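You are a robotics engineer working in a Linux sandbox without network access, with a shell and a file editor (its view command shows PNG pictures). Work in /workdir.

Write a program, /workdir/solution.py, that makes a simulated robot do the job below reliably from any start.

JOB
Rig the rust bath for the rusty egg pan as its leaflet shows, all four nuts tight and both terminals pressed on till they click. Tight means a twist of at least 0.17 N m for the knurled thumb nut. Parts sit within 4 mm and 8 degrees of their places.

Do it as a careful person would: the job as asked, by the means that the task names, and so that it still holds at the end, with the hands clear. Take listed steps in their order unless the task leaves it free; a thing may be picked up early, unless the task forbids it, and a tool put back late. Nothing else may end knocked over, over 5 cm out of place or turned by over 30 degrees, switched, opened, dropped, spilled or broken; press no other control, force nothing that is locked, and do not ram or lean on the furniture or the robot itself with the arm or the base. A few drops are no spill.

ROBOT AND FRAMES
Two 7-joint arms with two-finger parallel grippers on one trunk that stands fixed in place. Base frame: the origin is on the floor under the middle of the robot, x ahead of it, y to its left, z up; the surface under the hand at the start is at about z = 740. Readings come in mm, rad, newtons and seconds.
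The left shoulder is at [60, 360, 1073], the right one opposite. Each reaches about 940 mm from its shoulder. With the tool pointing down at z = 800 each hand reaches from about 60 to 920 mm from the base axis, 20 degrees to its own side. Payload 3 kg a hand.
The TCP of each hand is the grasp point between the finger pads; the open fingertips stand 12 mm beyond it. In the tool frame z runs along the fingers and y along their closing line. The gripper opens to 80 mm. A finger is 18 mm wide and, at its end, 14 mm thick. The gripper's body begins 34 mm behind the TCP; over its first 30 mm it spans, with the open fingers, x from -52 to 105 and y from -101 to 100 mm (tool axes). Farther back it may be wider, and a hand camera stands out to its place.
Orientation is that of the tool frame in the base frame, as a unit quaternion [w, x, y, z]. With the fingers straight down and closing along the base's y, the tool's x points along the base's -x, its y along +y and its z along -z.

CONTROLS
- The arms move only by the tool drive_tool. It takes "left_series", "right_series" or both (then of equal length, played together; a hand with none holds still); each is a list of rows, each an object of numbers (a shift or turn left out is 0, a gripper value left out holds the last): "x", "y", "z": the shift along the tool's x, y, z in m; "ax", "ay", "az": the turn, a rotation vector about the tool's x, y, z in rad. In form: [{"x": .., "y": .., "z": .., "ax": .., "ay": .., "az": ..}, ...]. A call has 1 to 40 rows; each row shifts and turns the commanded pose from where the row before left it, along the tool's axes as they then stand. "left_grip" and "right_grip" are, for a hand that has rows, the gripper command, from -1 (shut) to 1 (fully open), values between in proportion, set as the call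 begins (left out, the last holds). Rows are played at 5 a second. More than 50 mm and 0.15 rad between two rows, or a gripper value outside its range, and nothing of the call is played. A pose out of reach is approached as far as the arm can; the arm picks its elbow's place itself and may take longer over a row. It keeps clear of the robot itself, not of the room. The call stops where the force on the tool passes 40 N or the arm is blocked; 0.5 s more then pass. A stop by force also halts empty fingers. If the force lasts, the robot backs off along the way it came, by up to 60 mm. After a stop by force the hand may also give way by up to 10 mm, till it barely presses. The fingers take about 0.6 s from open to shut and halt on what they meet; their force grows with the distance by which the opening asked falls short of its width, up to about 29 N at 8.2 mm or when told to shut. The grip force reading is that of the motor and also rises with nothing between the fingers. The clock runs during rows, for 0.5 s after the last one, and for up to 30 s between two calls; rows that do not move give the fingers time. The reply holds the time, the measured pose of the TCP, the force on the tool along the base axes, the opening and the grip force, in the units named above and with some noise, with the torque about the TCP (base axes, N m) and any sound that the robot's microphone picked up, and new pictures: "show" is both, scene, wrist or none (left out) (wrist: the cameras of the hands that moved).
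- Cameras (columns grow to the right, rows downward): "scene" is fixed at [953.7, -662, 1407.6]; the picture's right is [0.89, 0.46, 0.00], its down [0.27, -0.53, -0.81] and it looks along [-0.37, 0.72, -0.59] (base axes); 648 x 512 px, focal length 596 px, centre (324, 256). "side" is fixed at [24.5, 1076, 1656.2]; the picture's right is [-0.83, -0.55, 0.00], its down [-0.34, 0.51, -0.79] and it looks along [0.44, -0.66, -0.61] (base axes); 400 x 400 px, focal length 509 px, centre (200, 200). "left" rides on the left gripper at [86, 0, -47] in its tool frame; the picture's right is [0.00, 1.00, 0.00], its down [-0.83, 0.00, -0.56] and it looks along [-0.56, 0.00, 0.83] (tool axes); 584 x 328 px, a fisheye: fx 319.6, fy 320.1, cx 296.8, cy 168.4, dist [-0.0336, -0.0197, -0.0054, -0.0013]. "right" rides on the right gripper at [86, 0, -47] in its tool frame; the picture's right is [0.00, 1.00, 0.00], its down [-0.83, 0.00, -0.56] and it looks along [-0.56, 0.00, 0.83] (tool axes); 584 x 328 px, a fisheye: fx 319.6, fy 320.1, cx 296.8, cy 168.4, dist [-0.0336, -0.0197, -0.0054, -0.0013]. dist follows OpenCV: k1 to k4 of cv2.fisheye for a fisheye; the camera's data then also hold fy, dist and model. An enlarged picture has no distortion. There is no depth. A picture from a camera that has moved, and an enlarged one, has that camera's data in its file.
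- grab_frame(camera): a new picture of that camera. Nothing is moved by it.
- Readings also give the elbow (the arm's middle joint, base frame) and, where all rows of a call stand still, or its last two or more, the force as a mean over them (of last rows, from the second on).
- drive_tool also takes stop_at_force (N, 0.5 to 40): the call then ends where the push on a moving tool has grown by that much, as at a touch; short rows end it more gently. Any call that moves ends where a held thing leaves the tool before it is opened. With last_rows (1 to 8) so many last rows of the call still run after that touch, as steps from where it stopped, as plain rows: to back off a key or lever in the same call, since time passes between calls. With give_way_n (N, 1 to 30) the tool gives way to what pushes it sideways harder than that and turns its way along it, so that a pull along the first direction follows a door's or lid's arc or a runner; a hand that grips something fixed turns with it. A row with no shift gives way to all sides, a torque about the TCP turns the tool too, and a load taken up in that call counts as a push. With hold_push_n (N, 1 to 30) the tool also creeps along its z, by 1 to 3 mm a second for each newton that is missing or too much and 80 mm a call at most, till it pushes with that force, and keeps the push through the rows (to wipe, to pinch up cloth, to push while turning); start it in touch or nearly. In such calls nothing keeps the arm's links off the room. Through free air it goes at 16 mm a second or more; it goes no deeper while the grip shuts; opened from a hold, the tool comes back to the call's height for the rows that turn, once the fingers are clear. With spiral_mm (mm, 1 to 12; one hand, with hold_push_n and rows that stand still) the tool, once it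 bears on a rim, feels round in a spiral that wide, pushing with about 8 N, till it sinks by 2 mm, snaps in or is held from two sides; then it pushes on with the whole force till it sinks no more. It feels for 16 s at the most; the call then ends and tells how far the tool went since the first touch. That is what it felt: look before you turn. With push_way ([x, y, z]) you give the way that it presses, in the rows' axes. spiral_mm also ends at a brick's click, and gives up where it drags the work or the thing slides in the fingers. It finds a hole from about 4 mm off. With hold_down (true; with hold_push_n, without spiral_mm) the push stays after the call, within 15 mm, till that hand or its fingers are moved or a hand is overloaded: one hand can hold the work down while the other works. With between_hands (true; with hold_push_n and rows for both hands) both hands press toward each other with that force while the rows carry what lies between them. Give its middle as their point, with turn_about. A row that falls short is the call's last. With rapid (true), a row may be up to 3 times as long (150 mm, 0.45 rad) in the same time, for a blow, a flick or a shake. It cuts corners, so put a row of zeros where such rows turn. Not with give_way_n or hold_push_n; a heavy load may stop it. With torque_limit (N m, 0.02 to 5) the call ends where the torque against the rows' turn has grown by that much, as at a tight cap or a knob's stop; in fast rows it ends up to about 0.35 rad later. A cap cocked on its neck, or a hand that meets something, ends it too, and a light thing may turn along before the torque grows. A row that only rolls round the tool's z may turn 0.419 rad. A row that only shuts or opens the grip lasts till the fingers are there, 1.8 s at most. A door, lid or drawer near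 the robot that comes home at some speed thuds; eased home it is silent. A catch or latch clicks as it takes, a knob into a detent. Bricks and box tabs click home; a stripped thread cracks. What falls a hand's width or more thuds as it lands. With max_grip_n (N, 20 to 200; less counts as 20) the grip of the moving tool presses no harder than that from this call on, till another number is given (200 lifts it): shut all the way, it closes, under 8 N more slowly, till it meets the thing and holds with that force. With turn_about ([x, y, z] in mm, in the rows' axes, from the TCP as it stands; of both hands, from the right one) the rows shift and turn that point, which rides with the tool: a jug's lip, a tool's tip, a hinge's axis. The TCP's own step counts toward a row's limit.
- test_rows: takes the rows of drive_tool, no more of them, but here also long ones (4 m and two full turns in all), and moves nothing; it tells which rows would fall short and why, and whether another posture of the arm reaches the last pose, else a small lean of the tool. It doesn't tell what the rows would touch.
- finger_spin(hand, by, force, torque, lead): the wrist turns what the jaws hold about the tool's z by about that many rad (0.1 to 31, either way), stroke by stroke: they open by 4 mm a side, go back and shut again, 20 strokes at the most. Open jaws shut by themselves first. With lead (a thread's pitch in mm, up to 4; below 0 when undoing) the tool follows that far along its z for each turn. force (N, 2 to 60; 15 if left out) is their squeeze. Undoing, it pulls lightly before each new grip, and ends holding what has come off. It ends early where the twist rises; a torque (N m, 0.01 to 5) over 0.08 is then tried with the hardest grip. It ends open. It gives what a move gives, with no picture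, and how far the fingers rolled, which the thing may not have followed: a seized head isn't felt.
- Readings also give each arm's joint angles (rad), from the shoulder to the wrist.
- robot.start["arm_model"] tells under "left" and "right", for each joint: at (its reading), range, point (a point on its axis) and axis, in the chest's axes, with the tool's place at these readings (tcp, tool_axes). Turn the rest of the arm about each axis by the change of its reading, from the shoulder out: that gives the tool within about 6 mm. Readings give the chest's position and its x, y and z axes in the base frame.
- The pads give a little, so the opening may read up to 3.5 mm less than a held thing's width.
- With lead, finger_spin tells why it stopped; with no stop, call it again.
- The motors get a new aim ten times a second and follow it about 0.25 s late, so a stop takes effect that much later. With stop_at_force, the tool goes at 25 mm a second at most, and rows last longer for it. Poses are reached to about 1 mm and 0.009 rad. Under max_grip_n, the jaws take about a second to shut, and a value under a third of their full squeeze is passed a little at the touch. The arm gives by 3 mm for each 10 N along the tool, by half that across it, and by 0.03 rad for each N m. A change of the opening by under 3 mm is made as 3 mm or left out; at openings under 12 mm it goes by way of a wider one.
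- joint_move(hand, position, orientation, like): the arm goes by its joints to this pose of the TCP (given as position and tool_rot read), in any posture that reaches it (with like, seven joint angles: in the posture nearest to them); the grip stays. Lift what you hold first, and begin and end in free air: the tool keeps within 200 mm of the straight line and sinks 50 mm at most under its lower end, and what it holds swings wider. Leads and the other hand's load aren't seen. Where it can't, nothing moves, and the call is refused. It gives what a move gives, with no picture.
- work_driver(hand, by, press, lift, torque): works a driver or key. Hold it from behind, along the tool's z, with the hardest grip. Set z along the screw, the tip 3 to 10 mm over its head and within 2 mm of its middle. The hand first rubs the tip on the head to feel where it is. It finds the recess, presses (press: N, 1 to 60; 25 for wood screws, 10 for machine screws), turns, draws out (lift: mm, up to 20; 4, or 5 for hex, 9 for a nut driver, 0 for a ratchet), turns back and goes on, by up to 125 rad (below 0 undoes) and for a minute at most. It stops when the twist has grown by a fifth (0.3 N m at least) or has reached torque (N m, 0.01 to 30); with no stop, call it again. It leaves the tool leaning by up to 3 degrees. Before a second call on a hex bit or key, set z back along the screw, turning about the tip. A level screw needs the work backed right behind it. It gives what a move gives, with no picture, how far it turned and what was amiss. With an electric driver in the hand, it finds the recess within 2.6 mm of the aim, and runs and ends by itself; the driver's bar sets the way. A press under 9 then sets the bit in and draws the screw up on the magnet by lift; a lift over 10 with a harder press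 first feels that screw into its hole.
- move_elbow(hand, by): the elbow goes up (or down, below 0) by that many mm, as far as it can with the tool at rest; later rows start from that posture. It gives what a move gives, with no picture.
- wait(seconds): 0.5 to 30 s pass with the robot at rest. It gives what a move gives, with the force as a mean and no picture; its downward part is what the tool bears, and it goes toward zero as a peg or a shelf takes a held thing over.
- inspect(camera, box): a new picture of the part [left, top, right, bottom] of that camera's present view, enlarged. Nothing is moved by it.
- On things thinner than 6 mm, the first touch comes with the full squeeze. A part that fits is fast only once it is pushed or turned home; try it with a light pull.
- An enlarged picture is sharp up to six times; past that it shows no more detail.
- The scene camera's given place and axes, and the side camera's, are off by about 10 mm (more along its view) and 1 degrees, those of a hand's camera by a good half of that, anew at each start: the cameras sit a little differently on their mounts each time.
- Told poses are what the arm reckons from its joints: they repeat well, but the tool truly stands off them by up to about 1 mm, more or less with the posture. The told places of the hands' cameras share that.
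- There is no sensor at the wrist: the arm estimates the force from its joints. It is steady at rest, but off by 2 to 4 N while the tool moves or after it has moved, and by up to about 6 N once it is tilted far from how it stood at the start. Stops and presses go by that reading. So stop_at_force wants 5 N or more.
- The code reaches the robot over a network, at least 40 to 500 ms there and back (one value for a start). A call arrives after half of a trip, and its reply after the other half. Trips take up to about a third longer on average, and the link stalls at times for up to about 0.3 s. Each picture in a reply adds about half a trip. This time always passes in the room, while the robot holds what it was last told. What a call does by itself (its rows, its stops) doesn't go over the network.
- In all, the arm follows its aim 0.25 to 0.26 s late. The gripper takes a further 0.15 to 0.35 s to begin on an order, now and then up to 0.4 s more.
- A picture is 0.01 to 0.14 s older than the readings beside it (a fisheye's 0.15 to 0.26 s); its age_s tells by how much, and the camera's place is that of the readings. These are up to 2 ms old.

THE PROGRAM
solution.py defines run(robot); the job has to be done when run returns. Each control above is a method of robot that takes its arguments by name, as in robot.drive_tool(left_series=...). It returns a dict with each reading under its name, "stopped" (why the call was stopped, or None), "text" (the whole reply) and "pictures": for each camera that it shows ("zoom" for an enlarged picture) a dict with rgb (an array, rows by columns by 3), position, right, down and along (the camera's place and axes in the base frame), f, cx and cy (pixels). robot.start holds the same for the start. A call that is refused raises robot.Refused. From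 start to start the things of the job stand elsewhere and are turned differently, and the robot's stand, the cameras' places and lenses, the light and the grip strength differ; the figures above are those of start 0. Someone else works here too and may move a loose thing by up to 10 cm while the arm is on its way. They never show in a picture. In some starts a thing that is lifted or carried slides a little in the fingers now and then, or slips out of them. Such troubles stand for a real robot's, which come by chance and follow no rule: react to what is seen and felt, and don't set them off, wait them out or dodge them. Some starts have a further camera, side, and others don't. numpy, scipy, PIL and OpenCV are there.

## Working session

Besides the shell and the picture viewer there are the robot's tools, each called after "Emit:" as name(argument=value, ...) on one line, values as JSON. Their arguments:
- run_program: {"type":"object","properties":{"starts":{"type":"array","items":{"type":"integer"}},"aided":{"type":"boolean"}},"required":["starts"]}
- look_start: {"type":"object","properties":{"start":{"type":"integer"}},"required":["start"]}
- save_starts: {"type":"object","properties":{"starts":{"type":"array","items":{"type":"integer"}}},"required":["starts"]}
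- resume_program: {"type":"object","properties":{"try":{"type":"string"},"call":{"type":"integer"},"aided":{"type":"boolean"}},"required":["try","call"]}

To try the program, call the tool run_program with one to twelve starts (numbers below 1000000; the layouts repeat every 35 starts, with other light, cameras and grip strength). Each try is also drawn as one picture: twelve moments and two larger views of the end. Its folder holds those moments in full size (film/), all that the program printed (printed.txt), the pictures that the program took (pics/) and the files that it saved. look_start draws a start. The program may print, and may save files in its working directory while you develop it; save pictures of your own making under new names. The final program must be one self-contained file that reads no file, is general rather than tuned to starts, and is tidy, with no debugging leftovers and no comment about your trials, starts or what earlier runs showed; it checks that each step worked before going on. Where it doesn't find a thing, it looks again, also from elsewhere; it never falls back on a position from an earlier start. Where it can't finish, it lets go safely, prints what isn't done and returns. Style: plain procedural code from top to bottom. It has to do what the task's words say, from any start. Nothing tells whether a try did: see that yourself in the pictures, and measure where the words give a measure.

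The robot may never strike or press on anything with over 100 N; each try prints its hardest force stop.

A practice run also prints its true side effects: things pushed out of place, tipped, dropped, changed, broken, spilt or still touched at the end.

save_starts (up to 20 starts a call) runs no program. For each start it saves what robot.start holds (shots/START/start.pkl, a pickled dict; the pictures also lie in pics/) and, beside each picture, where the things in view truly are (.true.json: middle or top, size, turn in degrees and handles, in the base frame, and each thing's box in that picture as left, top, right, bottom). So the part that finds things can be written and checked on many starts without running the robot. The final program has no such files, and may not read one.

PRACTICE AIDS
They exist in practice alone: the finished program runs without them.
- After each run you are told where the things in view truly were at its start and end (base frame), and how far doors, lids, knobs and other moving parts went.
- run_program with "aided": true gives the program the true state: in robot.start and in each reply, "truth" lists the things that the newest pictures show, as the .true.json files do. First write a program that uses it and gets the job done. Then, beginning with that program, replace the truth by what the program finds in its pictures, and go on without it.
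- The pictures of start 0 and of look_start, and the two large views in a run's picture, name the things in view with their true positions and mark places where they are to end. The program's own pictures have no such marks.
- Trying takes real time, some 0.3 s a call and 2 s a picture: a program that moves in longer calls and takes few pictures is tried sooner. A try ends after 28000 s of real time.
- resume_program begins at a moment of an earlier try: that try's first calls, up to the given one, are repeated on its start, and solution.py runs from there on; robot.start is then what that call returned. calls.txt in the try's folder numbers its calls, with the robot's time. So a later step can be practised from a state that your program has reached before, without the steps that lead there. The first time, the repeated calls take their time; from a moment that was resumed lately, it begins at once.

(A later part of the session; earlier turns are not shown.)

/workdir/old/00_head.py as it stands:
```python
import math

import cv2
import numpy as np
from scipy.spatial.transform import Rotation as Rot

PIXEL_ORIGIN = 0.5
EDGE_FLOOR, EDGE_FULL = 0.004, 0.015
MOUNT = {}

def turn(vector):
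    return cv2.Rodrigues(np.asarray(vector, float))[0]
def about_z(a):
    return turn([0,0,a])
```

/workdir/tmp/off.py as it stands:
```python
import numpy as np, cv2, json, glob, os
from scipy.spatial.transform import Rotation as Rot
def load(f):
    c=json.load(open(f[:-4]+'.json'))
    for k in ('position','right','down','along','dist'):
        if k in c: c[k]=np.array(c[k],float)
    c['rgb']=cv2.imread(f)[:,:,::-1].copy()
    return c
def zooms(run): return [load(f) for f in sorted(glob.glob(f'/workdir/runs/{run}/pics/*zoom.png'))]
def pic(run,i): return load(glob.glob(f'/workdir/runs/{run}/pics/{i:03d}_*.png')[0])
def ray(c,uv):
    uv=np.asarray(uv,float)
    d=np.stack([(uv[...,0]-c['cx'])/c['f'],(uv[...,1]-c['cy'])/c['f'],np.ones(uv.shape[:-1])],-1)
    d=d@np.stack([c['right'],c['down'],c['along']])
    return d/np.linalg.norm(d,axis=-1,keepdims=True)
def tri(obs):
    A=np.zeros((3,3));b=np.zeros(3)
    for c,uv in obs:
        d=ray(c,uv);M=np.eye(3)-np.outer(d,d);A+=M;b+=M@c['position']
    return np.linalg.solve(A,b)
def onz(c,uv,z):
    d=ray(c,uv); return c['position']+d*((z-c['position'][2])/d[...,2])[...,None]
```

```bash
cd /workdir && cat src/00_head.py src/10_shapes.py src/15_kit.py
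```

```text
"""Rigs the rust bath for the egg pan as its leaflet shows.

Lengths are in mm. Poses are 4 x 4 matrices in the tank's frame: the origin lies on the board under the
middle of the tank, x points away from the tank's label, y along the tank to the left, z up.
"""
import itertools
import math

import cv2
import numpy as np
from numpy.linalg import inv, norm
from scipy.spatial.transform import Rotation

OTHER = {'left': 'right', 'right': 'left'}
SIDE = {'left': 1, 'right': -1}

LINK = {}       # the robot itself
NOW = {}        # the newest readings
AIM = {}        # per hand: the commanded pose in the base frame
BASE = {}       # per hand: the tank's frame in the base frame, as that arm reckons it
MOUNT = {}      # per hand: how its camera truly sits off its told place
PARTS = {}      # per part: its shape, its last known pose and the hand that holds it


class Trouble(Exception):
    """A step did not work."""


# ---------------------------------------------------------------- poses

def frame(place=(0, 0, 0), turn=(0, 0, 0)):
    pose = np.eye(4)
    pose[:3, :3] = cv2.Rodrigues(np.array(turn, float))[0]
    pose[:3, 3] = place
    return pose


def shift(x=0.0, y=0.0, z=0.0):
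    return frame((x, y, z))


def spin(axis, degrees):
    return frame(turn=math.radians(degrees) * np.eye(3)['xyz'.index(axis)])


def apply(pose, points):
    return np.asarray(points, float) @ pose[:3, :3].T + pose[:3, 3]


def turn_of(pose):
    return Rotation.from_matrix(pose[:3, :3]).as_rotvec()


def unit(vectors):
    return vectors / (norm(vectors, axis=-1, keepdims=True) + 1e-12)


def swing(a, b):
    """The least turn that takes direction a to direction b, as a rotation vector."""
    axis = np.cross(a, b)
    return unit(axis + [1e-12, 0, 0]) * math.atan2(norm(axis), np.dot(a, b))


def tilt_of(pose):
    return math.degrees(math.acos(np.clip(pose[2, 2], -1, 1)))


def downward(place=(0, 0, 0), yaw=0.0, pitch=0.0):
    """A tool pose. At yaw 0 the camera is on the robot's side; pitch lowers the camera's side of the hand."""
    return frame(place) @ spin('z', yaw) @ spin('y', 180 - pitch)


def lean_and_yaw(pose):
    """Splits a tool's orientation into its lean from the vertical and its yaw within the wrist's range."""
    lean = swing([0, 0, -1], pose[:3, 2])
    level = frame(turn=-lean) @ pose
    return lean, (math.degrees(math.atan2(-level[1, 0], -level[0, 0])) + 110) % 360 - 110
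# ---------------------------------------------------------------- shapes
# A shape has solids (pose, half sizes, round or not) and points along its edges.
# An edge point is a row of four vectors: its place, the edge's direction and the normals of the two faces.

def straight_edge(a, b, first, second):
    count = int(np.clip(norm(b - a) / 3, 6, 30))
    places = a + np.linspace(0.1, 0.9, count)[:, None] * (b - a) if count < 10 else np.linspace(a, b, count + 2)[1:-1]
    return np.array([[p, unit(b - a), first, second] for p in places])


def round_edge(radius, z, facing):
    angles = np.linspace(0, 2 * np.pi, int(np.clip(4 * radius, 20, 72)), endpoint=False)
    out = np.column_stack([np.cos(angles), np.sin(angles), 0 * angles])
    return np.array([[radius * n + [0, 0, z], [-n[1], n[0], 0], [0, 0, facing], n] for n in out])


def moved(shape, pose):
    edges = shape['edges'] @ pose[:3, :3].T
    edges[:, 0] += pose[:3, 3]
    return {'solids': [(pose @ at, half, is_round) for at, half, is_round in shape['solids']], 'edges': edges}


def joined(*shapes):
    return {'solids': [solid for shape in shapes for solid in shape['solids']],
            'edges': np.concatenate([shape['edges'] for shape in shapes])}


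def block(x, y, z):
    """A box between the given pairs of limits."""
    low, high = np.sort([x, y, z], axis=1).T.astype(float)
    half, axes, edges = (high - low) / 2, np.eye(3), []
    for k, i, j in itertools.product(range(3), (-1, 1), (-1, 1)):
        first, second = i * axes[k - 1], j * axes[k - 2]
        middle = (first + second) * half
        edges.append(straight_edge(middle - axes[k] * half, middle + axes[k] * half, first, second))
    return moved({'solids': [(np.eye(4), half, False)], 'edges': np.concatenate(edges)}, frame((low + high) / 2))


def rod(diameter, z, x=0.0, y=0.0):
    """An upright cylinder between the given pair of heights."""
    radius, half = diameter / 2, (z[1] - z[0]) / 2
    edges = np.concatenate([round_edge(radius, half, 1), round_edge(radius, -half, -1)])
    return moved({'solids': [(np.eye(4), np.array([radius, radius, half]), True)], 'edges': edges}, shift(x, y, z[0] + half))


def opening(size, z, x=0.0, y=0.0, facing=1):
    """The rim of a round or rectangular hole in a level face."""
    if np.isscalar(size):
        edges = round_edge(size / 2, 0, facing)
    else:
        corners = np.array([[1, 1, 0], [-1, 1, 0], [-1, -1, 0], [1, -1, 0]]) * [size[0] / 2, size[1] / 2, 0]
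        edges = np.concatenate([straight_edge(corners[k - 1], corners[k], [0, 0, facing], [0, 0, facing]) for k in range(4)])
    edges[:, 3] = edges[:, 2]
    return moved({'solids': [], 'edges': edges}, shift(x, y, z))


def mere_bulk(shape):
    return dict(shape, edges=shape['edges'][:0])


def mere_edges(shape, keep=None):
    return {'solids': [], 'edges': shape['edges'] if keep is None else shape['edges'][keep(*shape['edges'][:, 0].T)]}


def around(size, middle=0.0):
    return middle - size / 2, middle + size / 2


def hidden(points, eye, solids, swell=0.0):
    """Which of the points the solids hide from the eye."""
    result = np.zeros(len(points), bool)
    for at, half, is_round in solids:
        half = half + swell
        start = (points - at[:3, 3]) @ at[:3, :3]
        way = (eye - points) @ at[:3, :3] + 1e-9
        first, last = np.sort([(-half - start) / way, (half - start) / way], axis=0)
        enter, leave = np.maximum(first.max(1), 0), np.minimum(last.min(1), 1)
        if is_round:
            nearest = np.clip(-(start[:, :2] * way[:, :2]).sum(1) / (way[:, :2] ** 2).sum(1), enter, leave)
            leave = np.where(norm(start[:, :2] + nearest[:, None] * way[:, :2], axis=1) < half[0], leave, -1)
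        result |= enter < leave
    return result


def clearance(points, solids):
    """The least distance from the points to the solids; below zero where one lies inside."""
    least = 99.0
    for at, half, is_round in solids:
        local = np.abs((points - at[:3, 3]) @ at[:3, :3])
        past = np.column_stack([np.hypot(local[:, 0], local[:, 1]) - half[0], local[:, 2] - half[2]]) if is_round else local - half
        least = min(least, (norm(np.maximum(past, 0), axis=1) + np.minimum(past.max(1), 0)).min())
    return least
# ---------------------------------------------------------------- the kit and the hand

RIM = 120.0
CORNERS = [(58, 90), (-58, 90), (58, -90), (-58, -90)]
SIGNS = (1, -1)

TANK_BODY = block(around(158.2), around(232.1), (6, RIM))
TANK_RIM = mere_edges(TANK_BODY, lambda x, y, z: (z > RIM - 1) & (abs(x) > 23))
TANK = joined(
    TANK_RIM,
    mere_edges(opening((148.5, 222), RIM), lambda x, y, z: (abs(y) < 75)),
    *[opening((23.7, 23.7), RIM, x, y) for x, y in CORNERS],
    *[opening((15, 15), RIM - 2.6, x, y) for x, y in CORNERS],
    *[mere_edges(opening((40, 15.4), RIM, 0, s * 116), lambda x, y, z: abs(y) > 123) for s in SIGNS],
    *[mere_bulk(block((s * 74.3, s * 79), around(232), (0, RIM))) for s in SIGNS],
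    *[mere_bulk(block(around(158), (s * 111, s * 116), (0, RIM))) for s in SIGNS])

TOLD_CAMERA = shift(85.7, 0, -47.1) @ spin('y', -34.21) @ spin('z', 90)
PAD = joined(*[{'solids': [], 'edges': straight_edge(np.array(a), np.array(b), first, second)} for a, b, first, second in (
    ((8.7, 9.4, -4.5), (8.7, 9.4, 9.5), (1, 0, 0), (0, 1, 0)),
    ((8.7, 8.5, 9.9), (8.7, 1, 9.9), (1, 0, 0), (0, 0, 1)),
    ((-8, 8.75, -5), (8, 8.75, -5), (0, 0, -1), (0, 1, 1)),
    ((-8.7, 2.5, -5.35), (-8.7, 8, -5.35), (0, 0, -1), (-1, 0, 0)))])
FINGER = joined(block(around(17.4), (0, 13.5), (-5, 12)), block(around(19), (3, 19), (-14, -5)), block(around(21), (3, 26), (-36, -14)))
PALM = joined(block(around(56), around(202), (-105, -34)), block((-52, -25), around(40), (-82, -36)),
              block((66, 105), around(44), (-82, -36)), block((25, 70), around(16), (-95, -62)), rod(100, (-230, -105)))


def both_fingers(shape, width):
    one = moved(shape, shift(y=width / 2))
    return joined(one, moved(one, np.diag([1.0, -1, 1, 1])))


PAN = joined(moved(rod(98, around(20)), shift(z=49) @ spin('y', 90)),
             moved(opening(90, -10, facing=-1), shift(z=49) @ spin('y', 90)),
             block(around(9), around(18), (97, 171)))
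SCREEN = block(around(3), around(220), (0, 124))
ANODE = joined(block(around(14), around(14), (0, 132)), rod(6, (132, 146.5)))
BRIDGE = joined(block(around(32), around(250), (0, 12)), opening((14, 24), 12), opening(18, 12, y=-59.5), opening(7, 12, y=-59.5),
                *[opening(8.3, 12, y=s * 116) for s in SIGNS])
SHORT_LINK, LONG_LINK = (joined(block(around(16), around(2 * half + 18), (0, 3)), *[opening(9, 3, y=s * half) for s in SIGNS])
                         for half in (58, 90))
TERMINAL_LINK = joined(LONG_LINK, rod(14, (3, 5.5)), rod(8, (5.5, 17.5)))
THERMOMETER = joined(rod(24, (68, 81)), rod(3.6, (5, 68)), mere_bulk(rod(1.5, (0, 5))))
NUT = joined(rod(25.5, (5, 16)), rod(14, (0, 5)), opening(8, 16), opening(8, 0, facing=-1))
RED_CAP = joined(rod(19, (0, 20.4)), mere_bulk(rod(15, (20, 21.8))), opening(16, 21.8), opening(4, 21.8), opening(9.5, 0, facing=-1))
BLACK_CAP = joined(block(around(16.2), around(25.6), (0, 22)), opening(4, 22), opening((11.5, 20.5), 0, facing=-1))
POST = shift(140, -335, 72)
```

```bash
cd /workdir && cat src/20_vision.py src/30_motion.py
```

```text
# ---------------------------------------------------------------- cameras

def make_view(picture, hand=None):
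    """A picture with its camera. A hand's picture is put into the tank's frame by that hand's calibration."""
    told = frame(picture['position'])
    told[:3, :3] = Rotation.from_matrix(np.column_stack([picture['right'], picture['down'], picture['along']])).as_matrix()
    view = {key: picture[key] for key in ('rgb', 'f', 'cx', 'cy', 'fy', 'dist') if key in picture}
    view['smooth'] = cv2.GaussianBlur(np.sqrt(picture['rgb'].astype(np.float32) / 255 + 0.01), (0, 0), 1.0)
    view.update(told=told, pose=told, blockers=[])
    if hand:
        view['told_tool'] = told_pose(hand)
        view['pose'] = inv(BASE[hand]) @ camera_pose(view, MOUNT[hand])
        view['blockers'] = [solid for either in BASE for solid in hand_shape(either, either != hand)['solids']]
    return view


def camera_pose(view, mount):
    return view['told_tool'] @ mount @ inv(view['told_tool']) @ view['told']


def project(view, points):
    local = (np.asarray(points, float) - view['pose'][:3, 3]) @ view['pose'][:3, :3]
    if 'dist' in view:
        radius = np.hypot(local[..., 0], local[..., 1]) + 1e-9
        angle = np.arctan2(radius, local[..., 2])
        scale = np.where(angle < 1.2, angle * np.polyval([*view['dist'][::-1], 1], angle ** 2), 1e3) / radius
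    else:
        scale = 1 / np.maximum(local[..., 2], 1e-3)
    return np.stack([view['cx'] - 0.5 + view['f'] * scale * local[..., 0],
                     view['cy'] - 0.5 + view.get('fy', view['f']) * scale * local[..., 1]], -1)


def rays(view, pixels):
    flat = (np.asarray(pixels, float) + 0.5 - [view['cx'], view['cy']]) / view['f']
    return unit(np.concatenate([flat, np.ones_like(flat[..., :1])], -1) @ view['pose'][:3, :3].T)


def on_level(view, pixels, z):
    way, eye = rays(view, pixels), view['pose'][:3, 3]
    return eye + way * ((z - eye[2]) / way[..., 2])[..., None]


def in_picture(view, pixels, margin=0.0):
    size = np.array(view['rgb'].shape[1::-1])
    return ((pixels >= margin) & (pixels <= size - 1 - margin)).all(-1)


def sample(image, pixels):
    grid = np.asarray(pixels, np.float32)
    return cv2.remap(image, grid[..., 0], grid[..., 1], cv2.INTER_LINEAR, borderMode=cv2.BORDER_REPLICATE)


def blueness(view):
    colour = view['smooth']
    return 3 * (colour[..., 2] - colour[..., 0]) / colour.sum(2)


def darkness(view):
    return -0.3 * np.log(view['smooth'].mean(2))


# ---------------------------------------------------------------- fitting shapes to pictures

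def visible_edges(view, shape, pose):
    """The shape's edge points in view, in its own frame; only its outline where the view has a cue."""
    eye = apply(inv(pose), view['pose'][:3, 3])
    edges = shape['edges']
    facing = np.einsum('nk,nfk->nf', eye - edges[:, 0], edges[:, 2:]) > 0
    found = [edges[facing.sum(1) == 1 if 'cue' in view else facing.any(1)]]
    for at, half, is_round in shape['solids']:
        local = apply(inv(at), eye)
        if is_round and len(edges) and norm(local[:2]) > 1.05 * half[0]:
            for sign in SIGNS:
                angle = math.atan2(local[1], local[0]) + sign * math.acos(half[0] / norm(local[:2]))
                out = at[:3, :3] @ [math.cos(angle), math.sin(angle), 0]
                middle, length = at[:3, 3] + half[0] * out, half[2] * at[:3, 2]
                found.append(straight_edge(middle - length, middle + length, out, out))
    edges = np.concatenate(found)
    edges = edges[~hidden(edges[:, 0] + 0.1 * (edges[:, 2] + edges[:, 3]), eye, shape['solids'], -0.05)]
    places = apply(pose, edges[:, 0])
    return edges[in_picture(view, project(view, places), 4) & ~hidden(places, view['pose'][:3, 3], view['blockers'], 0.5)]


def search_edges(view, edges, pose, reach):
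    """For each edge point the sharpest change of colour within `reach` mm across it."""
    places = apply(pose, edges[:, 0])
    pixels = project(view, places)
    along = unit(project(view, apply(pose, edges[:, 0] + 0.1 * edges[:, 1])) - pixels)
    outward = project(view, apply(pose, edges[:, 0] + 0.1 * (edges[:, 2] + edges[:, 3]))) - pixels
    across = along[:, ::-1] * [1, -1]
    across[(across * outward).sum(1) < 0] *= -1
    scale = view['f'] / norm(places - view['pose'][:3, 3], axis=1)
    stride = np.maximum(1.0, scale / 6)
    span = np.maximum(reach * scale / stride, 2.0)[:, None]
    steps = np.arange(-int(span.max()) - 3, int(span.max()) + 4)
    grid = pixels[:, None] + steps[None, :, None] * (across * stride[:, None])[:, None]
    profile = sum(sample(view.get('cue', view['smooth']), grid + k * along[:, None]) for k in (-2, 0, 2)) / 3
    change = (profile[:, 2:] - profile[:, :-2]) / 2
    strength = np.maximum(-change, 0) if 'cue' in view else norm(change, axis=2)
    before, here, after, steps = strength[:, :-2], strength[:, 1:-1], strength[:, 2:], steps[2:-2]
    score = here * (here >= after) * (here > before) * (1 - 0.6 * (steps / span) ** 2) * (np.abs(steps) <= span + 0.5)
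    best = np.arange(len(edges)), score.argmax(1)
    bend = np.minimum(before[best] - 2 * here[best] + after[best], -1e-9)
    offset = (steps[best[1]] + np.clip(0.5 * (before[best] - after[best]) / bend, -0.5, 0.5)) * stride
    return pixels + offset[:, None] * across, across, scale, np.clip((score[best] - 0.004) / 0.015, 0, 1)


def fit_edges(scene, spread, reaches):
    """Adjusts the parameters of scene(x) -> [(view, shape, pose)] till the shapes' edges lie on the pictures' edges.

    `spread` tells how far each parameter is expected to be from zero, `reaches` the search width in mm, round by
    round. Gives the parameters and the share of the edges in view that was found.
    """
    spread = np.array(spread, float)
    basis = np.diag(spread)[spread > 0]
    x = np.zeros(len(basis))
    for reach in reaches:
        entries = scene(x @ basis)
        models = [visible_edges(*entry) for entry in entries]
        if sum(len(edges) for edges in models) < 12:
            return x @ basis, 0.0
        found = [search_edges(view, edges, pose, reach) for (view, _, pose), edges in zip(entries, models) if len(edges)]
        spots, across, scale, weight = (np.concatenate(column) for column in zip(*found))

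        def misses(y):
            pixels = [project(view, apply(pose, edges[:, 0])) for (view, _, pose), edges in zip(scene(y @ basis), models)]
            return ((np.concatenate(pixels) - spots) * across).sum(1) / scale

        miss = misses(x)
        slope = np.column_stack([(misses(x + 0.01 * nudge) - miss) * 100 for nudge in np.eye(len(x))])
        step = np.zeros(len(x))
        for softness in (0.6, 0.4, 0.25, 0.15, 0.15):
            noise = max(softness * reach, 0.12)
            trust = weight / (1 + ((miss + slope @ step) / noise) ** 2) ** 2 / (3 * noise) ** 2
            step = -np.linalg.solve(slope.T @ (slope * trust[:, None]) + np.eye(len(x)), slope.T @ (trust * miss) + x)
        x = x + step
    close = np.abs(miss + slope @ step) < np.maximum(0.4, 0.8 / scale)
    return x @ basis, float((np.minimum(2 * weight, 1) * close).mean())


def fit_pose(views, shape, guess, spread, reaches, pivot=None):
    """The shape's pose and the quality of the fit. `spread` holds three shifts and three turns along the pivot's axes."""
    pivot = guess if pivot is None else pivot
    rest = inv(pivot) @ guess
    x, quality = fit_edges(lambda x: [(view, shape, pivot @ frame(x[:3], x[3:]) @ rest) for view in views], spread, reaches)
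    return pivot @ frame(x[:3], x[3:]) @ rest, quality


def outline_contrast(view, shape, poses, gap):
    """For each pose of a convex shape: how much of its outline has the view's cue inside but not outside."""
    edges, turns, places = shape['edges'][::len(shape['edges']) // 90 + 1], poses[:, :3, :3], poses[:, None, :3, 3]
    points = np.einsum('pij,nj->pni', turns, edges[:, 0]) + places
    normals = np.einsum('pij,nfj->pnfi', turns, edges[:, 2:])
    outline = (np.einsum('pni,pnfi->pnf', view['pose'][:3, 3] - points, normals) > 0).sum(2) == 1
    inner, outer = (project(view, points + sign * gap * normals.sum(2)) for sign in (-1, 1))
    contrast = np.clip((sample(view['cue'], inner) - sample(view['cue'], outer)) / 0.15, -1, 1)
    seen = outline & in_picture(view, outer)
    return (contrast * seen).sum(1) / (0.8 * seen.sum(1) + 0.2 * outline.sum(1) + 1)
# ---------------------------------------------------------------- moving and looking

def call(control, **arguments):
    reply = getattr(LINK['robot'], control)(**arguments)
    NOW.update({key: value for key, value in reply.items() if key != 'pictures'})
    return reply


def told_pose(hand):
    w, x, y, z = NOW[hand + '_tool_rot']
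    return frame(NOW[hand + '_position'], Rotation.from_quat([x, y, z, w]).as_rotvec())


def tool(hand):
    return inv(BASE[hand]) @ told_pose(hand)


def aimed(hand):
    return inv(BASE[hand]) @ AIM[hand]


def width(hand):
    return NOW[hand + '_gripper_width']


def hand_shape(hand, whole=True):
    fingers = both_fingers(FINGER, width(hand))
    return moved(joined(fingers, PALM) if whole else fingers, tool(hand))


def poses_between(start, goal, step):
    """The poses on the straight way, a row apart; the wrist turns the way round that stays within its range."""
    (lean0, yaw0), (lean1, yaw1) = lean_and_yaw(start), lean_and_yaw(goal)
    angle = norm(lean1 - lean0) + math.radians(abs(yaw1 - yaw0))
    count = max(1, math.ceil(max(norm(goal[:3, 3] - start[:3, 3]) / step, angle / min(0.14, step / 100))))
    return [frame((1 - t) * start[:3, 3] + t * goal[:3, 3], (1 - t) * lean0 + t * lean1) @ downward(yaw=(1 - t) * yaw0 + t * yaw1)
            for t in np.arange(1, count + 1) / count]


def rows_for(start, poses):
    steps = [inv(a) @ b for a, b in zip([start] + poses, poses)]
    return [dict(zip(('x', 'y', 'z', 'ax', 'ay', 'az'), map(float, [*step[:3, 3] / 1000, *turn_of(step)]))) for step in steps]


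def path_through(hand, goals, step):
    """The base-frame poses of the rows that lead through the goals, with a row of rest at each."""
    poses = [AIM[hand]]
    for goal in goals:
        poses += poses_between(poses[-1], BASE[hand] @ goal, step)
        poses.append(poses[-1])
    return poses[1:]


def move(hand, *goals, step=45.0, opening=None, **options):
    """Drives through the goals. Gives True where nothing stopped the hand."""
    if opening is not None:
        options[hand + '_grip'] = float(np.clip(opening / 40 - 1, -1, 1))
    poses = path_through(hand, goals, step)
    for first in range(0, len(poses), 40):
        batch = poses[first:first + 40]
        reply = call('drive_tool', **{hand + '_series': rows_for(AIM[hand], batch)}, **options)
        reached = told_pose(hand)
        if reply['stopped'] and 'stop_at_force' in options:
            track = [pose for a, b in zip([AIM[hand]] + batch, batch) for pose in poses_between(a, b, step / 30)]
            AIM[hand] = min(track, key=lambda pose: norm(pose[:3, 3] - reached[:3, 3]))
            return False
        if reply['stopped'] or norm(reached[:3, 3] - batch[-1][:3, 3]) > 12:
            AIM[hand] = reached
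            return False
        AIM[hand] = batch[-1]
    return True


def must_move(hand, *goals, **options):
    if not move(hand, *goals, **options):
        raise Trouble(f'the {hand} hand was stopped on its way')


def settle(hand, goal, within=0.25):
    """Brings the measured pose onto the goal, against the friction of the joints."""
    for _ in range(4):
        error = inv(tool(hand)) @ goal
        if norm(error[:3, 3]) < within and norm(turn_of(error)) < within / 100:
            return
        must_move(hand, aimed(hand) @ error)


def set_opening(hand, opening):
    call('drive_tool', **{hand + '_series': [{'z': 0.0}], hand + '_grip': float(np.clip(opening / 40 - 1, -1, 1))})


def reachable(hand, *goals):
    poses = [AIM[hand]]
    for goal in goals:
        poses += poses_between(poses[-1], BASE[hand] @ goal, 150)[2::3] + [BASE[hand] @ goal]
    try:
        return 'every row is in reach' in call('test_rows', **{hand + '_series': rows_for(poses[0], poses[1:])})['text']
    except LINK['robot'].Refused:
        return False


def at_height(pose, z):
    return shift(z=z - pose[2, 3]) @ pose


def route(hand, goal, height):
    """The way to the goal: up to the given height, across and down."""
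    start = aimed(hand)
    return [at_height(pose, height) for pose in (start, goal) if pose[2, 3] < height - 1] + [goal]


def travel(hand, goal, height=260.0, **options):
    must_move(hand, *route(hand, goal, height), **options)


def viewpoint(point, distance, yaw, pitch):
    """The tool pose that has the point in the middle of the hand camera's picture."""
    return downward(point, yaw, pitch) @ inv(frame(apply(TOLD_CAMERA, (0, 0, distance))))


def look(hand, point=None, size=0.0):
    """An enlarged picture of that hand's camera: `size` mm round the point, or else the widest square."""
    half, middle = 164, np.array([297, 164])
    if point is not None:
        camera = dict(LINK['lens'][hand], pose=tool(hand) @ MOUNT[hand] @ TOLD_CAMERA)
        half = int(np.clip(camera['f'] * math.atan2(size / 2, norm(point - camera['pose'][:3, 3])), 40, 164))
        middle = np.clip(project(camera, point), half, [584 - half, 328 - half]).astype(int)
    box = [int(v) for v in (*(middle - half), *(middle + half))]
    return make_view(call('inspect', camera=hand, box=box)['pictures']['zoom'], hand)
```

```bash
cd /workdir && cat src/40_calibrate.py build.py dev/hooks.py dev/tail.py dev/common.py
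```

```text
# ---------------------------------------------------------------- finding the tank and calibrating the hands on it

def likeliest_tank(views, poses, gap):
    scores = sum(outline_contrast(dict(view, cue=blueness(view)), TANK_BODY, np.array(poses), gap) for view in views)
    return [poses[i] for i in np.argsort(-scores)]


def tank_candidates(pictures):
    """Places in the base frame where the pictures show something like the blue tank, the likeliest first."""
    grid = [shift(x, y, 752) for x in range(250, 800, 12) for y in range(-350, 450, 12)]
    found = []
    for pose in likeliest_tank([make_view(picture) for picture in pictures.values()], grid, 10)[:400]:
        if all(norm(pose[:3, 3] - other[:3, 3]) > 70 for other in found):
            found.append(pose)
    return found[:3]


def finger_mount(views):
    """The camera's mount as far as the open finger pads tell it."""
    offsets = np.array([shift(*xyz) for xyz in itertools.product(np.arange(-16, 16, 1.5), repeat=3)])
    scores = sum(outline_contrast(dict(view, cue=darkness(view), pose=view['told']), both_fingers(PAD, 80),
                                  view['told_tool'] @ offsets, 1.0) for view in views)
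    return inv(offsets[scores.argmax()])


def nearby_tank(views, base, mount):
    grid = [base @ shift(x, y) @ spin('z', turn) for x in range(-48, 49, 6) for y in range(-48, 49, 6) for turn in range(-21, 22, 3)]
    return likeliest_tank([dict(view, pose=camera_pose(view, mount)) for view in views], grid, 4)[0]


def fit_tank(views, base, mount, rough):
    """Fits the tank's frame and the camera's mount together to the tank and the finger pads in the views."""
    pads = both_fingers(PAD, 80)
    darks = [dict(view, cue=darkness(view), blockers=[]) for view in views]
    views = [dict(view, blockers=moved(both_fingers(FINGER, 80), view['told_tool'])['solids']) for view in views]
    views = [dict(view, cue=blueness(view)) for view in views] if rough else views

    def unpack(x):
        return base @ frame(x[:3], (0, 0, x[3])), mount @ frame(x[4:7], x[7:])

    def scene(x):
        tank, camera = unpack(x)
        return ([(dict(view, pose=camera_pose(view, camera)), TANK_RIM if rough else TANK, tank) for view in views]
                + [(dict(view, pose=camera_pose(view, camera)), pads, view['told_tool']) for view in darks] * 3)

    x, quality = fit_edges(scene, [10, 10, 3, 0.05, 3, 3, 3, 0.012, 0.012, 0.012], (10, 7, 5, 3, 2) if rough else (2, 1.5, 1, 1))
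    return (*unpack(x), quality)


def calibrate(hand):
    """Looks at the tank from four sides. Gives True where it was found; sets that hand's frame and mount."""
    views = []
    for yaw, pitch in ((0, -30), (-50, 0), (40, -5), (120, -5)):
        travel(hand, viewpoint((0, 0, 103), 265, yaw, pitch), opening=80)
        views.append(look(hand))
        if len(views) == 1:
            BASE[hand] = nearby_tank(views, BASE[hand], np.eye(4))
    mount = finger_mount(views)
    base, mount, _ = fit_tank(views, nearby_tank(views, BASE[hand], mount), mount, True)
    base, mount, quality = fit_tank(views, base, mount, False)
    if quality > 0.55:
        BASE[hand], MOUNT[hand] = base, mount
    return quality > 0.55


def park(hand):
    travel(hand, downward((-40, SIDE[hand] * 400, 350), 0))


def find_tank(robot):
    LINK.update(robot=robot, lens={hand: make_view(robot.start['pictures'][hand]) for hand in OTHER})
    NOW.update({key: value for key, value in robot.start.items() if key != 'pictures'})
    AIM.update({hand: told_pose(hand) for hand in OTHER})
    pictures = robot.start['pictures']
    for _ in range(2):
        for candidate in tank_candidates(pictures):
            BASE.update(left=candidate, right=candidate)
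            MOUNT.update(left=np.eye(4), right=np.eye(4))
            park('right')
            found = calibrate('left')
            park('left')
            BASE['right'] = BASE['left']
            if found and calibrate('right'):
                return
        pictures = {camera: call('grab_frame', camera=camera)['pictures'][camera] for camera in pictures}
    raise Trouble('the tank was not found')
#!/usr/bin/env python3
"""build.py final | build.py dev [exp.py] [resume RUN STAGE] [k=v]"""
import sys, glob, base64, pickle
src = '\n\n'.join(open(f).read() for f in sorted(glob.glob('/workdir/src/*.py')))
a = sys.argv[1:]
if a[0] == 'dev':
    DEV = {}
    if 'resume' in a:
        i = a.index('resume'); run = sorted(glob.glob(f'/workdir/runs/{a[i+1]}*'))[-1]
        raw = open(glob.glob(f'{run}/**/state_{a[i+2]}.pkl', recursive=True)[0], 'rb').read()
        DEV.update(state=base64.b64encode(raw).decode(), stage=a[i+2])
        print('try', run.split('/')[-1], 'call', pickle.loads(raw)['N'])
    DEV.update({s.split('=')[0]: eval(s.split('=')[1]) for s in a if '=' in s})
    src += open('/workdir/dev/hooks.py').read() + f'\nDEV = {DEV!r}\n'
    for s in a:
        if s.endswith('.py'): src += '\n' + open('/workdir/dev/' + s).read()
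    src += open('/workdir/dev/tail.py').read()
compile(src, 'solution.py', 'exec')
open('/workdir/solution.py', 'w').write(src)


# ================= DEV HOOKS =================
import pickle as _pk, base64 as _b64, traceback as _tb, time as _time
np.set_printoptions(suppress=True, linewidth=200, precision=2)
_LOG = []; _N = [0]; _K = [0]
_STD = ('time_s', 'left_', 'right_', 'chest ')
def P(*a):
    print(f'[{_N[0]}]', *a)
def ps(T):
    return f'{np.round(T[:3,3],1)} {np.round(np.degrees(turn_of(T)),1)}'
_call0 = call
def call(control, **a):
    _N[0] += 1
    r = _call0(control, **a)
    rec = {k: v for k, v in r.items() if k not in ('pictures', 'text', 'truth')}
    rec['text'] = r.get('text')
    rec['pictures'] = {c: {k: v for k, v in p.items() if k != 'rgb'} for c, p in (r.get('pictures') or {}).items()}
    _LOG.append((_N[0], control, {k: v for k, v in a.items() if not k.endswith('series')}, rec))
    extra = [l for l in (r.get('text') or '').split('\n') if l and not l.startswith(_STD) and 'joints allow' not in l]
    if control not in ('inspect', 'test_rows', 'grab_frame') and extra and DEV.get('verbose', 1):
        P('  >', control, ' | '.join(extra).replace("the force on the tool changed by as much as was asked; the commanded pose now lies on the row's line, as far along as the tool got", 'touch')[:400])
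    return r
def overlay(views, shape, pose, guess=None, tag=''):
    ims = []
    for view in views:
        img = view['rgb'][:, :, ::-1].copy()
        for T, col in ((guess, (255, 0, 255)), (pose, (0, 255, 0))):
            if T is None: continue
            e = visible_edges(view, shape, T)
            for u, v in project(view, apply(T, e[:, 0])):
                cv2.circle(img, (int(round(u * 8)), int(round(v * 8))), 7, col, -1, cv2.LINE_AA, 3)
        img = img[::-1, ::-1].copy()
        cv2.putText(img, f'{_N[0]} {tag}', (5, 20), 0, 0.6, (0, 255, 255), 2)
        ims.append(img)
    _K[0] += 1
    for i, img in enumerate(ims):
        cv2.imwrite(f'ov_{_N[0]:04d}_{_K[0]:03d}_{i}.jpg', img, [1, 88])
def checkpoint(name):
    state = dict(AIM=AIM, BASE=BASE, MOUNT=MOUNT, NOW={k: v for k, v in NOW.items() if k not in ('truth', 'arm_model')},
                 PARTS={n: {k: v for k, v in p.items() if k not in ('shape', 'kind')} for n, p in PARTS.items()}, N=_N[0],
                 lens={h: {k: v for k, v in l.items() if k not in ('rgb', 'smooth')} for h, l in LINK['lens'].items()})
    _pk.dump(state, open(f'state_{name}.pkl', 'wb'))
    P('=== checkpoint', name, 't', NOW.get('time_s'))
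def restore(robot):
    state = _pk.loads(_b64.b64decode(DEV['state']))
    AIM.update(state['AIM']); BASE.update(state['BASE']); MOUNT.update(state['MOUNT']); NOW.update(state['NOW'])
    if 'lay_out_kit' in globals(): lay_out_kit()
    for n, p in state['PARTS'].items():
        if n in PARTS: PARTS[n].update(p)
    _N[0] = state['N']; LINK.update(robot=robot, lens=state['lens'])
    NOW.update({k: v for k, v in robot.start.items() if k != 'pictures'})


_run0 = run
def run(robot):
    t0 = _time.process_time()
    try:
        _run0(robot)
    except Exception:
        print(_tb.format_exc())
    finally:
        P('end; cpu', round(_time.process_time() - t0, 1), 't', NOW.get('time_s'))
        _pk.dump(_LOG, open('log.pkl', 'wb'))
def force(h): return np.array(NOW[h+'_ft_force'])
def seek(hand,shape,guess,point,size,yaw,pitch,spread,dist=220,tag=''):
    travel(hand,viewpoint(point,dist,yaw,pitch),opening=80)
    v=[look(hand,np.array(point,float),size)]
    T,q=fit_pose(v,shape,guess,spread,(5,3,2,1,1))
    if 'link' in tag or 'bridge' in tag: overlay(v,shape,T,guess,tag)
    P(tag,'found',ps(T),round(q,2)); return T
def take(hand,goal,op):
    travel(hand,goal@shift(z=-30),opening=op)
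    move(hand,goal,step=10,stop_at_force=10); settle(hand,goal)
    set_opening(hand,0); P('grip',width(hand),force(hand),ps(inv(goal)@tool(hand)))
def both(hand,shape,guess,tag):
    mid=apply(guess,shape['edges'][:,0].mean(0)); size=np.ptp(shape['edges'][:,0],axis=0).max()+40
    v=[look(hand),look(OTHER[hand],mid,size)]
    res=[]
    for vs in ([v[0]],[v[1]],v):
        T,q=fit_pose(vs,shape,guess,[3,0.3,3,0.005,0.05,0.005],(4,3,2,1,1),tool(hand))
        res.append(f'{ps(inv(tool(hand))@T@inv(guess)@tool(hand))} {q:.2f}')
    P(tag,'inhand',' | '.join(res))
    if 'link' in tag or 'bridge' in tag: overlay(v,shape,T,guess,tag)
def put(hand,shape,inhand,target,above,tag,height=345,rel=10):
    goal=target@inv(inhand)
    travel(hand,shift(z=above)@goal,height=height)
    settle(hand,shift(z=above)@goal)
    both(hand,shape,tool(hand)@inhand,tag)
    ok=move(hand,shift(z=-3)@aimed(hand)@shift(z=above),step=5,stop_at_force=7)
    P(tag,'down',ok,ps(tool(hand)@inhand),force(hand))
    set_opening(hand,width(hand)+rel); P('open',width(hand),force(hand))
    move(hand,shift(z=60)@aimed(hand),step=15)
```

```bash
cd /workdir && cat dev/e2.py dev/e3.py tmp/lib.py tmp/sv.py tmp/ov.py; ls runs; ls start0/pics
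```

```text
def force(h): return np.array(NOW[h+'_ft_force'])
def seek(hand,shape,guess,point,size,yaw,pitch,spread,dist=220,tag=''):
    travel(hand,viewpoint(point,dist,yaw,pitch),opening=80)
    v=[look(hand,np.array(point,float),size)]
    T,q=fit_pose(v,shape,guess,spread,(5,3,2,1,1))
    if 'link' in tag or 'bridge' in tag: overlay(v,shape,T,guess,tag)
    P(tag,'found',ps(T),round(q,2)); return T
def take(hand,goal,op):
    travel(hand,goal@shift(z=-30),opening=op)
    move(hand,goal,step=10,stop_at_force=10); settle(hand,goal)
    set_opening(hand,0); P('grip',width(hand),force(hand),ps(inv(goal)@tool(hand)))
def both(hand,shape,guess,tag):
    mid=apply(guess,shape['edges'][:,0].mean(0)); size=np.ptp(shape['edges'][:,0],axis=0).max()+40
    v=[look(hand),look(OTHER[hand],mid,size)]
    res=[]
    for vs in ([v[0]],[v[1]],v):
        T,q=fit_pose(vs,shape,guess,[3,0.3,3,0.005,0.05,0.005],(4,3,2,1,1),tool(hand))
        res.append(f'{ps(inv(tool(hand))@T@inv(guess)@tool(hand))} {q:.2f}')
    P(tag,'inhand',' | '.join(res))
    if 'link' in tag or 'bridge' in tag: overlay(v,shape,T,guess,tag)
def put(hand,shape,inhand,target,above,tag,height=345,rel=10):
    goal=target@inv(inhand)
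    travel(hand,shift(z=above)@goal,height=height)
    settle(hand,shift(z=above)@goal)
    both(hand,shape,tool(hand)@inhand,tag)
    ok=move(hand,shift(z=-3)@aimed(hand)@shift(z=above),step=5,stop_at_force=7)
    P(tag,'down',ok,ps(tool(hand)@inhand),force(hand))
    set_opening(hand,width(hand)+rel); P('open',width(hand),force(hand))
    move(hand,shift(z=60)@aimed(hand),step=15)
def run(robot):
    find_tank(robot)
    for h in BASE: P(h,ps(BASE[h]),ps(MOUNT[h]))
    checkpoint('tank')
    h='right'
    travel('left',viewpoint((0,0,190),400,-90,25))
    T=seek(h,PAN,shift(140,-225,3),(140,-225,110),220,0,5,[3,3,.5,.03,.03,.03],280,'pan')
    g=downward(apply(T,(0,0,164)),0); take(h,g,45)
    move(h,shift(z=60)@aimed(h),step=15)
    put(h,PAN,inv(downward((0,0,164),0)),shift(0,0,17),60,'pan')
    park(h); h='left'
    travel('right',viewpoint((0,0,190),400,60,25))
    for x,to in ((148,-33),(203,33)):
        T=seek(h,SCREEN,shift(x,0,0),(x,0,90),280,0,0,[3,3,.3,.01,.03,.03],260,'screen')
        g=downward(apply(T,(0,45,118)),90); take(h,g,30)
        move(h,shift(z=40)@aimed(h),step=15)
        put(h,SCREEN,inv(downward((0,45,118),90)),shift(to,0,14),115,'screen')
    park(h); h='right'
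    travel('left',viewpoint((0,0,190),400,-90,25))
    for k in range(4):
        x,y=35,-185-55*k
        T=seek(h,ANODE,shift(x,y,0),(x,y,110),110,0,0,[3,3,.3,.03,.03,.05],200,'anode')
        g=downward(apply(T,(0,0,126)),0); take(h,g,36)
        move(h,shift(z=40)@aimed(h),step=15)
        put(h,ANODE,inv(downward((0,0,126),0)),shift(*CORNERS[k],14),115,'anode',rel=5)
    checkpoint('anodes')
    for name,p in (('black',(-92,-280,8)),('red',(-35,-350,10)),('thermo',(186,-225,8)),('post',(135,-335,50)),('nut',(91,-235,8))):
        for yaw,pitch in ((0,-25),(90,20),(-60,20),(180,15)):
            if name=='black' and yaw==-60: pitch=0
            goal=viewpoint(p,190,yaw,pitch)
            if not reachable(h,*route(h,goal,200)): P('no reach',name,yaw); continue
            travel(h,goal,height=200,opening=80); look(h,np.array(p,float),110 if name in('thermo','post') else 55); P(name,yaw,pitch)
    h='left'
    travel('right',viewpoint((0,0,190),400,60,25))
    T=seek(h,BRIDGE,shift(127,275,14),(127,275,26),290,0,-15,[3,3,.3,.002,.002,.03],300,'bridge')
    G=downward((0,45,16),90); take(h,T@G,50)
    move(h,shift(z=30)@aimed(h),step=15)
    put(h,BRIDGE,inv(G),shift(0,0,120),75,'bridge',260,4)
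    checkpoint('bridge')
    for shape,x,target,tag in ((SHORT_LINK,-80,shift(0,90,146)@spin('z',-90),'short link'),(SHORT_LINK,-32,shift(0,-90,146)@spin('z',-90),'short link'),(LONG_LINK,16,shift(58,0,149),'long link'),(TERMINAL_LINK,64,shift(-58,0,149),'terminal link')):
        T=seek(h,shape,shift(x,275,14),(x,275,17),230,0,-15,[3,3,.3,.002,.002,.03],260,tag)
        G=downward((0,-30 if shape is SHORT_LINK else -42,9),90); take(h,T@G,34)
        move(h,shift(z=30)@aimed(h),step=15)
        put(h,shape,inv(G),target,20,tag,260,6)
    checkpoint('links')
    for yaw,pitch in ((0,-30),(-50,0),(40,10)):
        travel(h,viewpoint((0,0,150),280,yaw,pitch),opening=80); look(h)
def run(robot):
    restore(robot)
    h='left'
    travel(h,viewpoint((0,0,103),265,40,-5),opening=80); a=look(h); call('wait',seconds=1); b=look(h)
    P('stale',cv2.phaseCorrelate(a['smooth'][200:,:,1].astype(float),b['smooth'][200:,:,1].astype(float)),ps(inv(a['pose'])@b['pose']))
    for shape,x,target,tag in ((SHORT_LINK,-80,shift(0,90,146)@spin('z',-90),'short link'),(SHORT_LINK,-32,shift(0,-90,146)@spin('z',-90),'short link'),(LONG_LINK,16,shift(58,0,149),'long link'),(TERMINAL_LINK,64,shift(-58,0,149),'terminal link')):
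        T=seek(h,shape,shift(x,275,14),(x,275,17),230,0,-15,[3,3,.3,.002,.002,.03],260,tag)
        G=downward((0,24,7.5),90,-15); take(h,T@G,34)
        move(h,shift(z=30)@aimed(h),step=15)
        put(h,shape,inv(G),target,20,tag,260,6)
    park(h)
    checkpoint('links')
    h='right'
    travel('left',viewpoint((0,0,160),400,-90,25))
    T=seek(h,NUT,shift(91,-235,0),(91,-235,10),60,0,0,[3,3,.3,.002,.002,0],160,'nut link')
    G=downward((0,0,16),0); take(h,T@G,40)
    move(h,shift(z=50)@aimed(h),step=15)
    goal=shift(-58,-90,160)@G
    travel(h,shift(z=6)@goal,height=240); settle(h,shift(z=6)@goal)
    both(h,NUT,tool(h)@inv(G),'nut link')
    ok=move(h,shift(z=-14)@aimed(h),step=2,stop_at_force=6); P('touch',ok,ps(tool(h)@inv(G)),force(h))
    look('left',np.array([-58,-90,160.]),70)
    checkpoint('nut')
    for k in range(4):
        r=call('finger_spin',hand=h,by=31,force=15,torque=0.25,lead=1.0); P('spin',ps(tool(h)@inv(G)),force(h),width(h),NOW['time_s'])
        look('left',np.array([-58,-90,160.]),70)
        if 'twist' in r['text'] and k>0: break
    AIM[h]=told_pose(h)
    move(h,shift(z=50)@aimed(h),step=15)
    T=seek(h,RED_CAP,shift(-31.5,-353,0),(-31.5,-353,10),60,0,0,[3,3,.3,.002,.002,0],160,'red link')
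    G=downward((0,0,18),0); take(h,T@G,40)
    move(h,shift(z=50)@aimed(h),step=15)
    goal=shift(-58,0,167)@G
    travel(h,shift(z=6)@goal,height=240); settle(h,shift(z=6)@goal)
    both(h,RED_CAP,tool(h)@inv(G),'red link')
    ok=move(h,shift(z=-22)@aimed(h),step=2,stop_at_force=6); P('touch',ok,ps(tool(h)@inv(G)),force(h))
    for f in (12,20,28):
        ok=move(h,shift(z=-15)@aimed(h),step=1,stop_at_force=8); P('press',f,ok,ps(tool(h)@inv(G)),force(h))
        if force(h)[2]>25: break
    set_opening(h,40); move(h,shift(z=50)@aimed(h),step=15)
    look('left',np.array([-58,0,160.]),70)
    checkpoint('red')
# offline: load all src modules + drawing helpers
import sys,glob,os,json,pickle,time
sys.path.insert(0,'/workdir/tmp')
for _f in sorted(glob.glob('/workdir/src/*.py')): exec(compile(open(_f).read(),_f,'exec'))
from mont import mont
from off import load,zooms,pic
np.set_printoptions(suppress=True,linewidth=200,precision=2)
def draw(view,shape,pose,img=None,sc=1,col=(0,255,0)):
    img=cv2.resize(view['rgb'][:,:,::-1].copy(),None,fx=sc,fy=sc,interpolation=cv2.INTER_CUBIC) if img is None else img
    for u,v in project(view,apply(pose,visible_edges(view,shape,pose)[:,0])):
        cv2.circle(img,(int(round(((u+.5)*sc-.5)*8)),int(round(((v+.5)*sc-.5)*8))),7,col,-1,cv2.LINE_AA,3)
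    return img
def out(ims,cols,sc=1,name='a'): cv2.imwrite(f'/workdir/tmp/{name}.png',mont(ims,cols,sc))
def origin(s):
    b=[t for f in glob.glob(f'/workdir/shots/{s}/pics/000_*.true.json') for t in json.load(open(f))['things'] if 'bridge' in t['name']][0]['centre']
    return np.array([b[0]-127,b[1]-275,752])
def rundir(run): return sorted(glob.glob('/workdir/runs/'+('*' if run=='last' else run+'*')))[-1]
def shots(run):
    """call number -> (picture dict, readings)"""
    d=rundir(run); L=pickle.load(open(d+'/log.pkl','rb')); fs=sorted(glob.glob(d+'/pics/*_zoom.png'),key=lambda f:int(os.path.basename(f).split('_')[0]))
    R={};now={};k=0
    for n,c,a,r in L:
        now={**now,**r}
        if c=='inspect' and k<len(fs): R[n]=(fs[k],r['pictures']['zoom'],a['camera'],now); k+=1
    return R
def state(run,name):
    st=pickle.load(open(rundir(run)+f'/state_{name}.pkl','rb'))
    for k in ('BASE','MOUNT','AIM','NOW'): globals()[k].update(st[k])
    return st
def getview(S,n):
    f,p,h,now=S[n]; NOW.update(now)
    return make_view(dict(p,rgb=cv2.imread(f)[:,:,::-1].copy()),h)
def show(v,txt='',img=None):
    i=(v['rgb'][::-1,::-1,::-1] if img is None else img[::-1,::-1]).copy(); cv2.putText(i,str(txt),(5,20),0,0.6,(0,255,255),2); return i
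def plane(view,o,a,b,ra,rb,res,step=5,lab=10):
    s=np.arange(ra[0],ra[1],res)+res/2;t=np.arange(rb[1],rb[0],-res)-res/2
    P=np.array(o,float)+s[None,:,None]*np.array(a)+t[:,None,None]*np.array(b)
    uv=project(view,P).astype(np.float32)
    img=cv2.remap(view['rgb'][:,:,::-1].copy(),uv[...,0],uv[...,1],cv2.INTER_CUBIC)
    for k in np.arange(-1000,1000,step):
        c=int(round((k-ra[0])/res)); r=int(round((rb[1]-k)/res)); col=(0,255,255) if k%lab==0 else (255,255,255)
        if 0<=c<img.shape[1]:
            img[::5,c]=col
            if k%lab==0: cv2.putText(img,str(int(k)),(c+2,12),0,0.4,(0,255,0),1)
        if 0<=r<img.shape[0]:
            img[r,::5]=col
            if k%lab==0: cv2.putText(img,str(int(k)),(0,r-2),0,0.4,(0,255,0),1)
    return img
def tri(obs):
    A=np.zeros((3,3));b=np.zeros(3)
    for v,uv in obs:
        d=rays(v,uv);M=np.eye(3)-np.outer(d,d);A+=M;b+=M@v['pose'][:3,3]
    return np.linalg.solve(A,b)
def fitdims(views,make,dims,pose,spread,dspread,reaches=(4,3,2,1.5,1,1)):
    """alternate pose fit and least squares on dims (edge points matched by index)"""
    dims=np.array(dims,float); sp=np.r_[spread,dspread]
    for reach in reaches:
        sh=make(*dims); F=[]
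        for v in views:
            e=visible_edges(v,sh,pose)
            if len(e): F.append((v,e,search_edges(v,e,pose,reach)))
        def miss(y):
            T=pose@frame(y[:3],y[3:6]); s2=make(*(dims+y[6:])); r=[]
            for v,e,(sp_,ac,sc,w) in F:
                big=dict(v,blockers=[]); e2=visible_edges(big,s2,pose)
                d=((e[:,None,0]-e2[None,:,0])**2).sum(2)+((e[:,None,2:]-e2[None,:,2:])**2).sum((2,3))*4
                j=d.argmin(1); pts=np.where((d.min(1)<0.05)[:,None],e2[j,0],e[:,0])
                r.append(((project(v,apply(T,pts))-sp_)*ac).sum(1)/sc)
            return np.concatenate(r)
        w=np.concatenate([f[2][3] for f in F]); m=miss(sp*0)
        J=np.column_stack([(miss(np.eye(len(sp))[i]*sp[i]*.01)-m)*100 for i in range(len(sp))]); st=np.zeros(len(sp))
        for soft in (.6,.4,.25,.15,.15):
            nz=max(soft*reach,.12); t=w/(1+((m+J@st)/nz)**2)**2/(3*nz)**2
            st=-np.linalg.solve(J.T@(J*t[:,None])+np.eye(len(sp)),J.T@(t*m))
        y=st*sp; pose=pose@frame(y[:3],y[3:6]); dims=dims+y[6:]
    return pose,dims
def ps(T): return f'{np.round(T[:3,3],1)} {np.round(np.degrees(turn_of(T)),1)}'
# sv.py run cols scale n1,n2,..|a-b  : pictures by my call number
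exec(open('/workdir/tmp/lib.py').read())
S=shots(sys.argv[1]); a=sys.argv[4]
ns=[n for n in S if int(a.split('-')[0])<=n<=int(a.split('-')[1])] if '-' in a else [int(i) for i in a.split(',')]
out([show({'rgb':cv2.imread(S[n][0])[:,:,::-1]},n) for n in ns],int(sys.argv[2]),float(sys.argv[3])); print(ns)
# usage: ov.py run cols scale [from to | pattern]   montage of overlays -> tmp/a.png
import sys,glob,os,cv2; sys.path.insert(0,'/workdir/tmp')
from mont import mont
run=sorted(glob.glob('/workdir/runs/'+('*' if sys.argv[1]=='last' else sys.argv[1]+'*')))[-1]
fs=sorted(glob.glob(run+'/**/ov_*.jpg',recursive=True))
if len(sys.argv)>5: fs=[f for f in fs if int(sys.argv[4])<=int(os.path.basename(f).split('_')[1])<=int(sys.argv[5])]
elif len(sys.argv)>4: fs=[f for f in fs if str(int(os.path.basename(f).split('_')[1])) in sys.argv[4].split(',')]
cv2.imwrite('/workdir/tmp/a.png',mont([cv2.imread(f) for f in fs],int(sys.argv[2]),float(sys.argv[3]))); print(run,len(fs))
003_start2
004_start2
005_start2
006_start2
007_start2
008_start2
009_start0
009_start1
009_start10
009_start11
009_start2
009_start3
009_start4
009_start5
009_start6
009_start7
009_start8
009_start9
010_start2
011_start2
012_start2
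000_left.json
000_left.png
000_right.json
000_right.png
000_scene.json
000_scene.png
000_side.json
000_side.png
```

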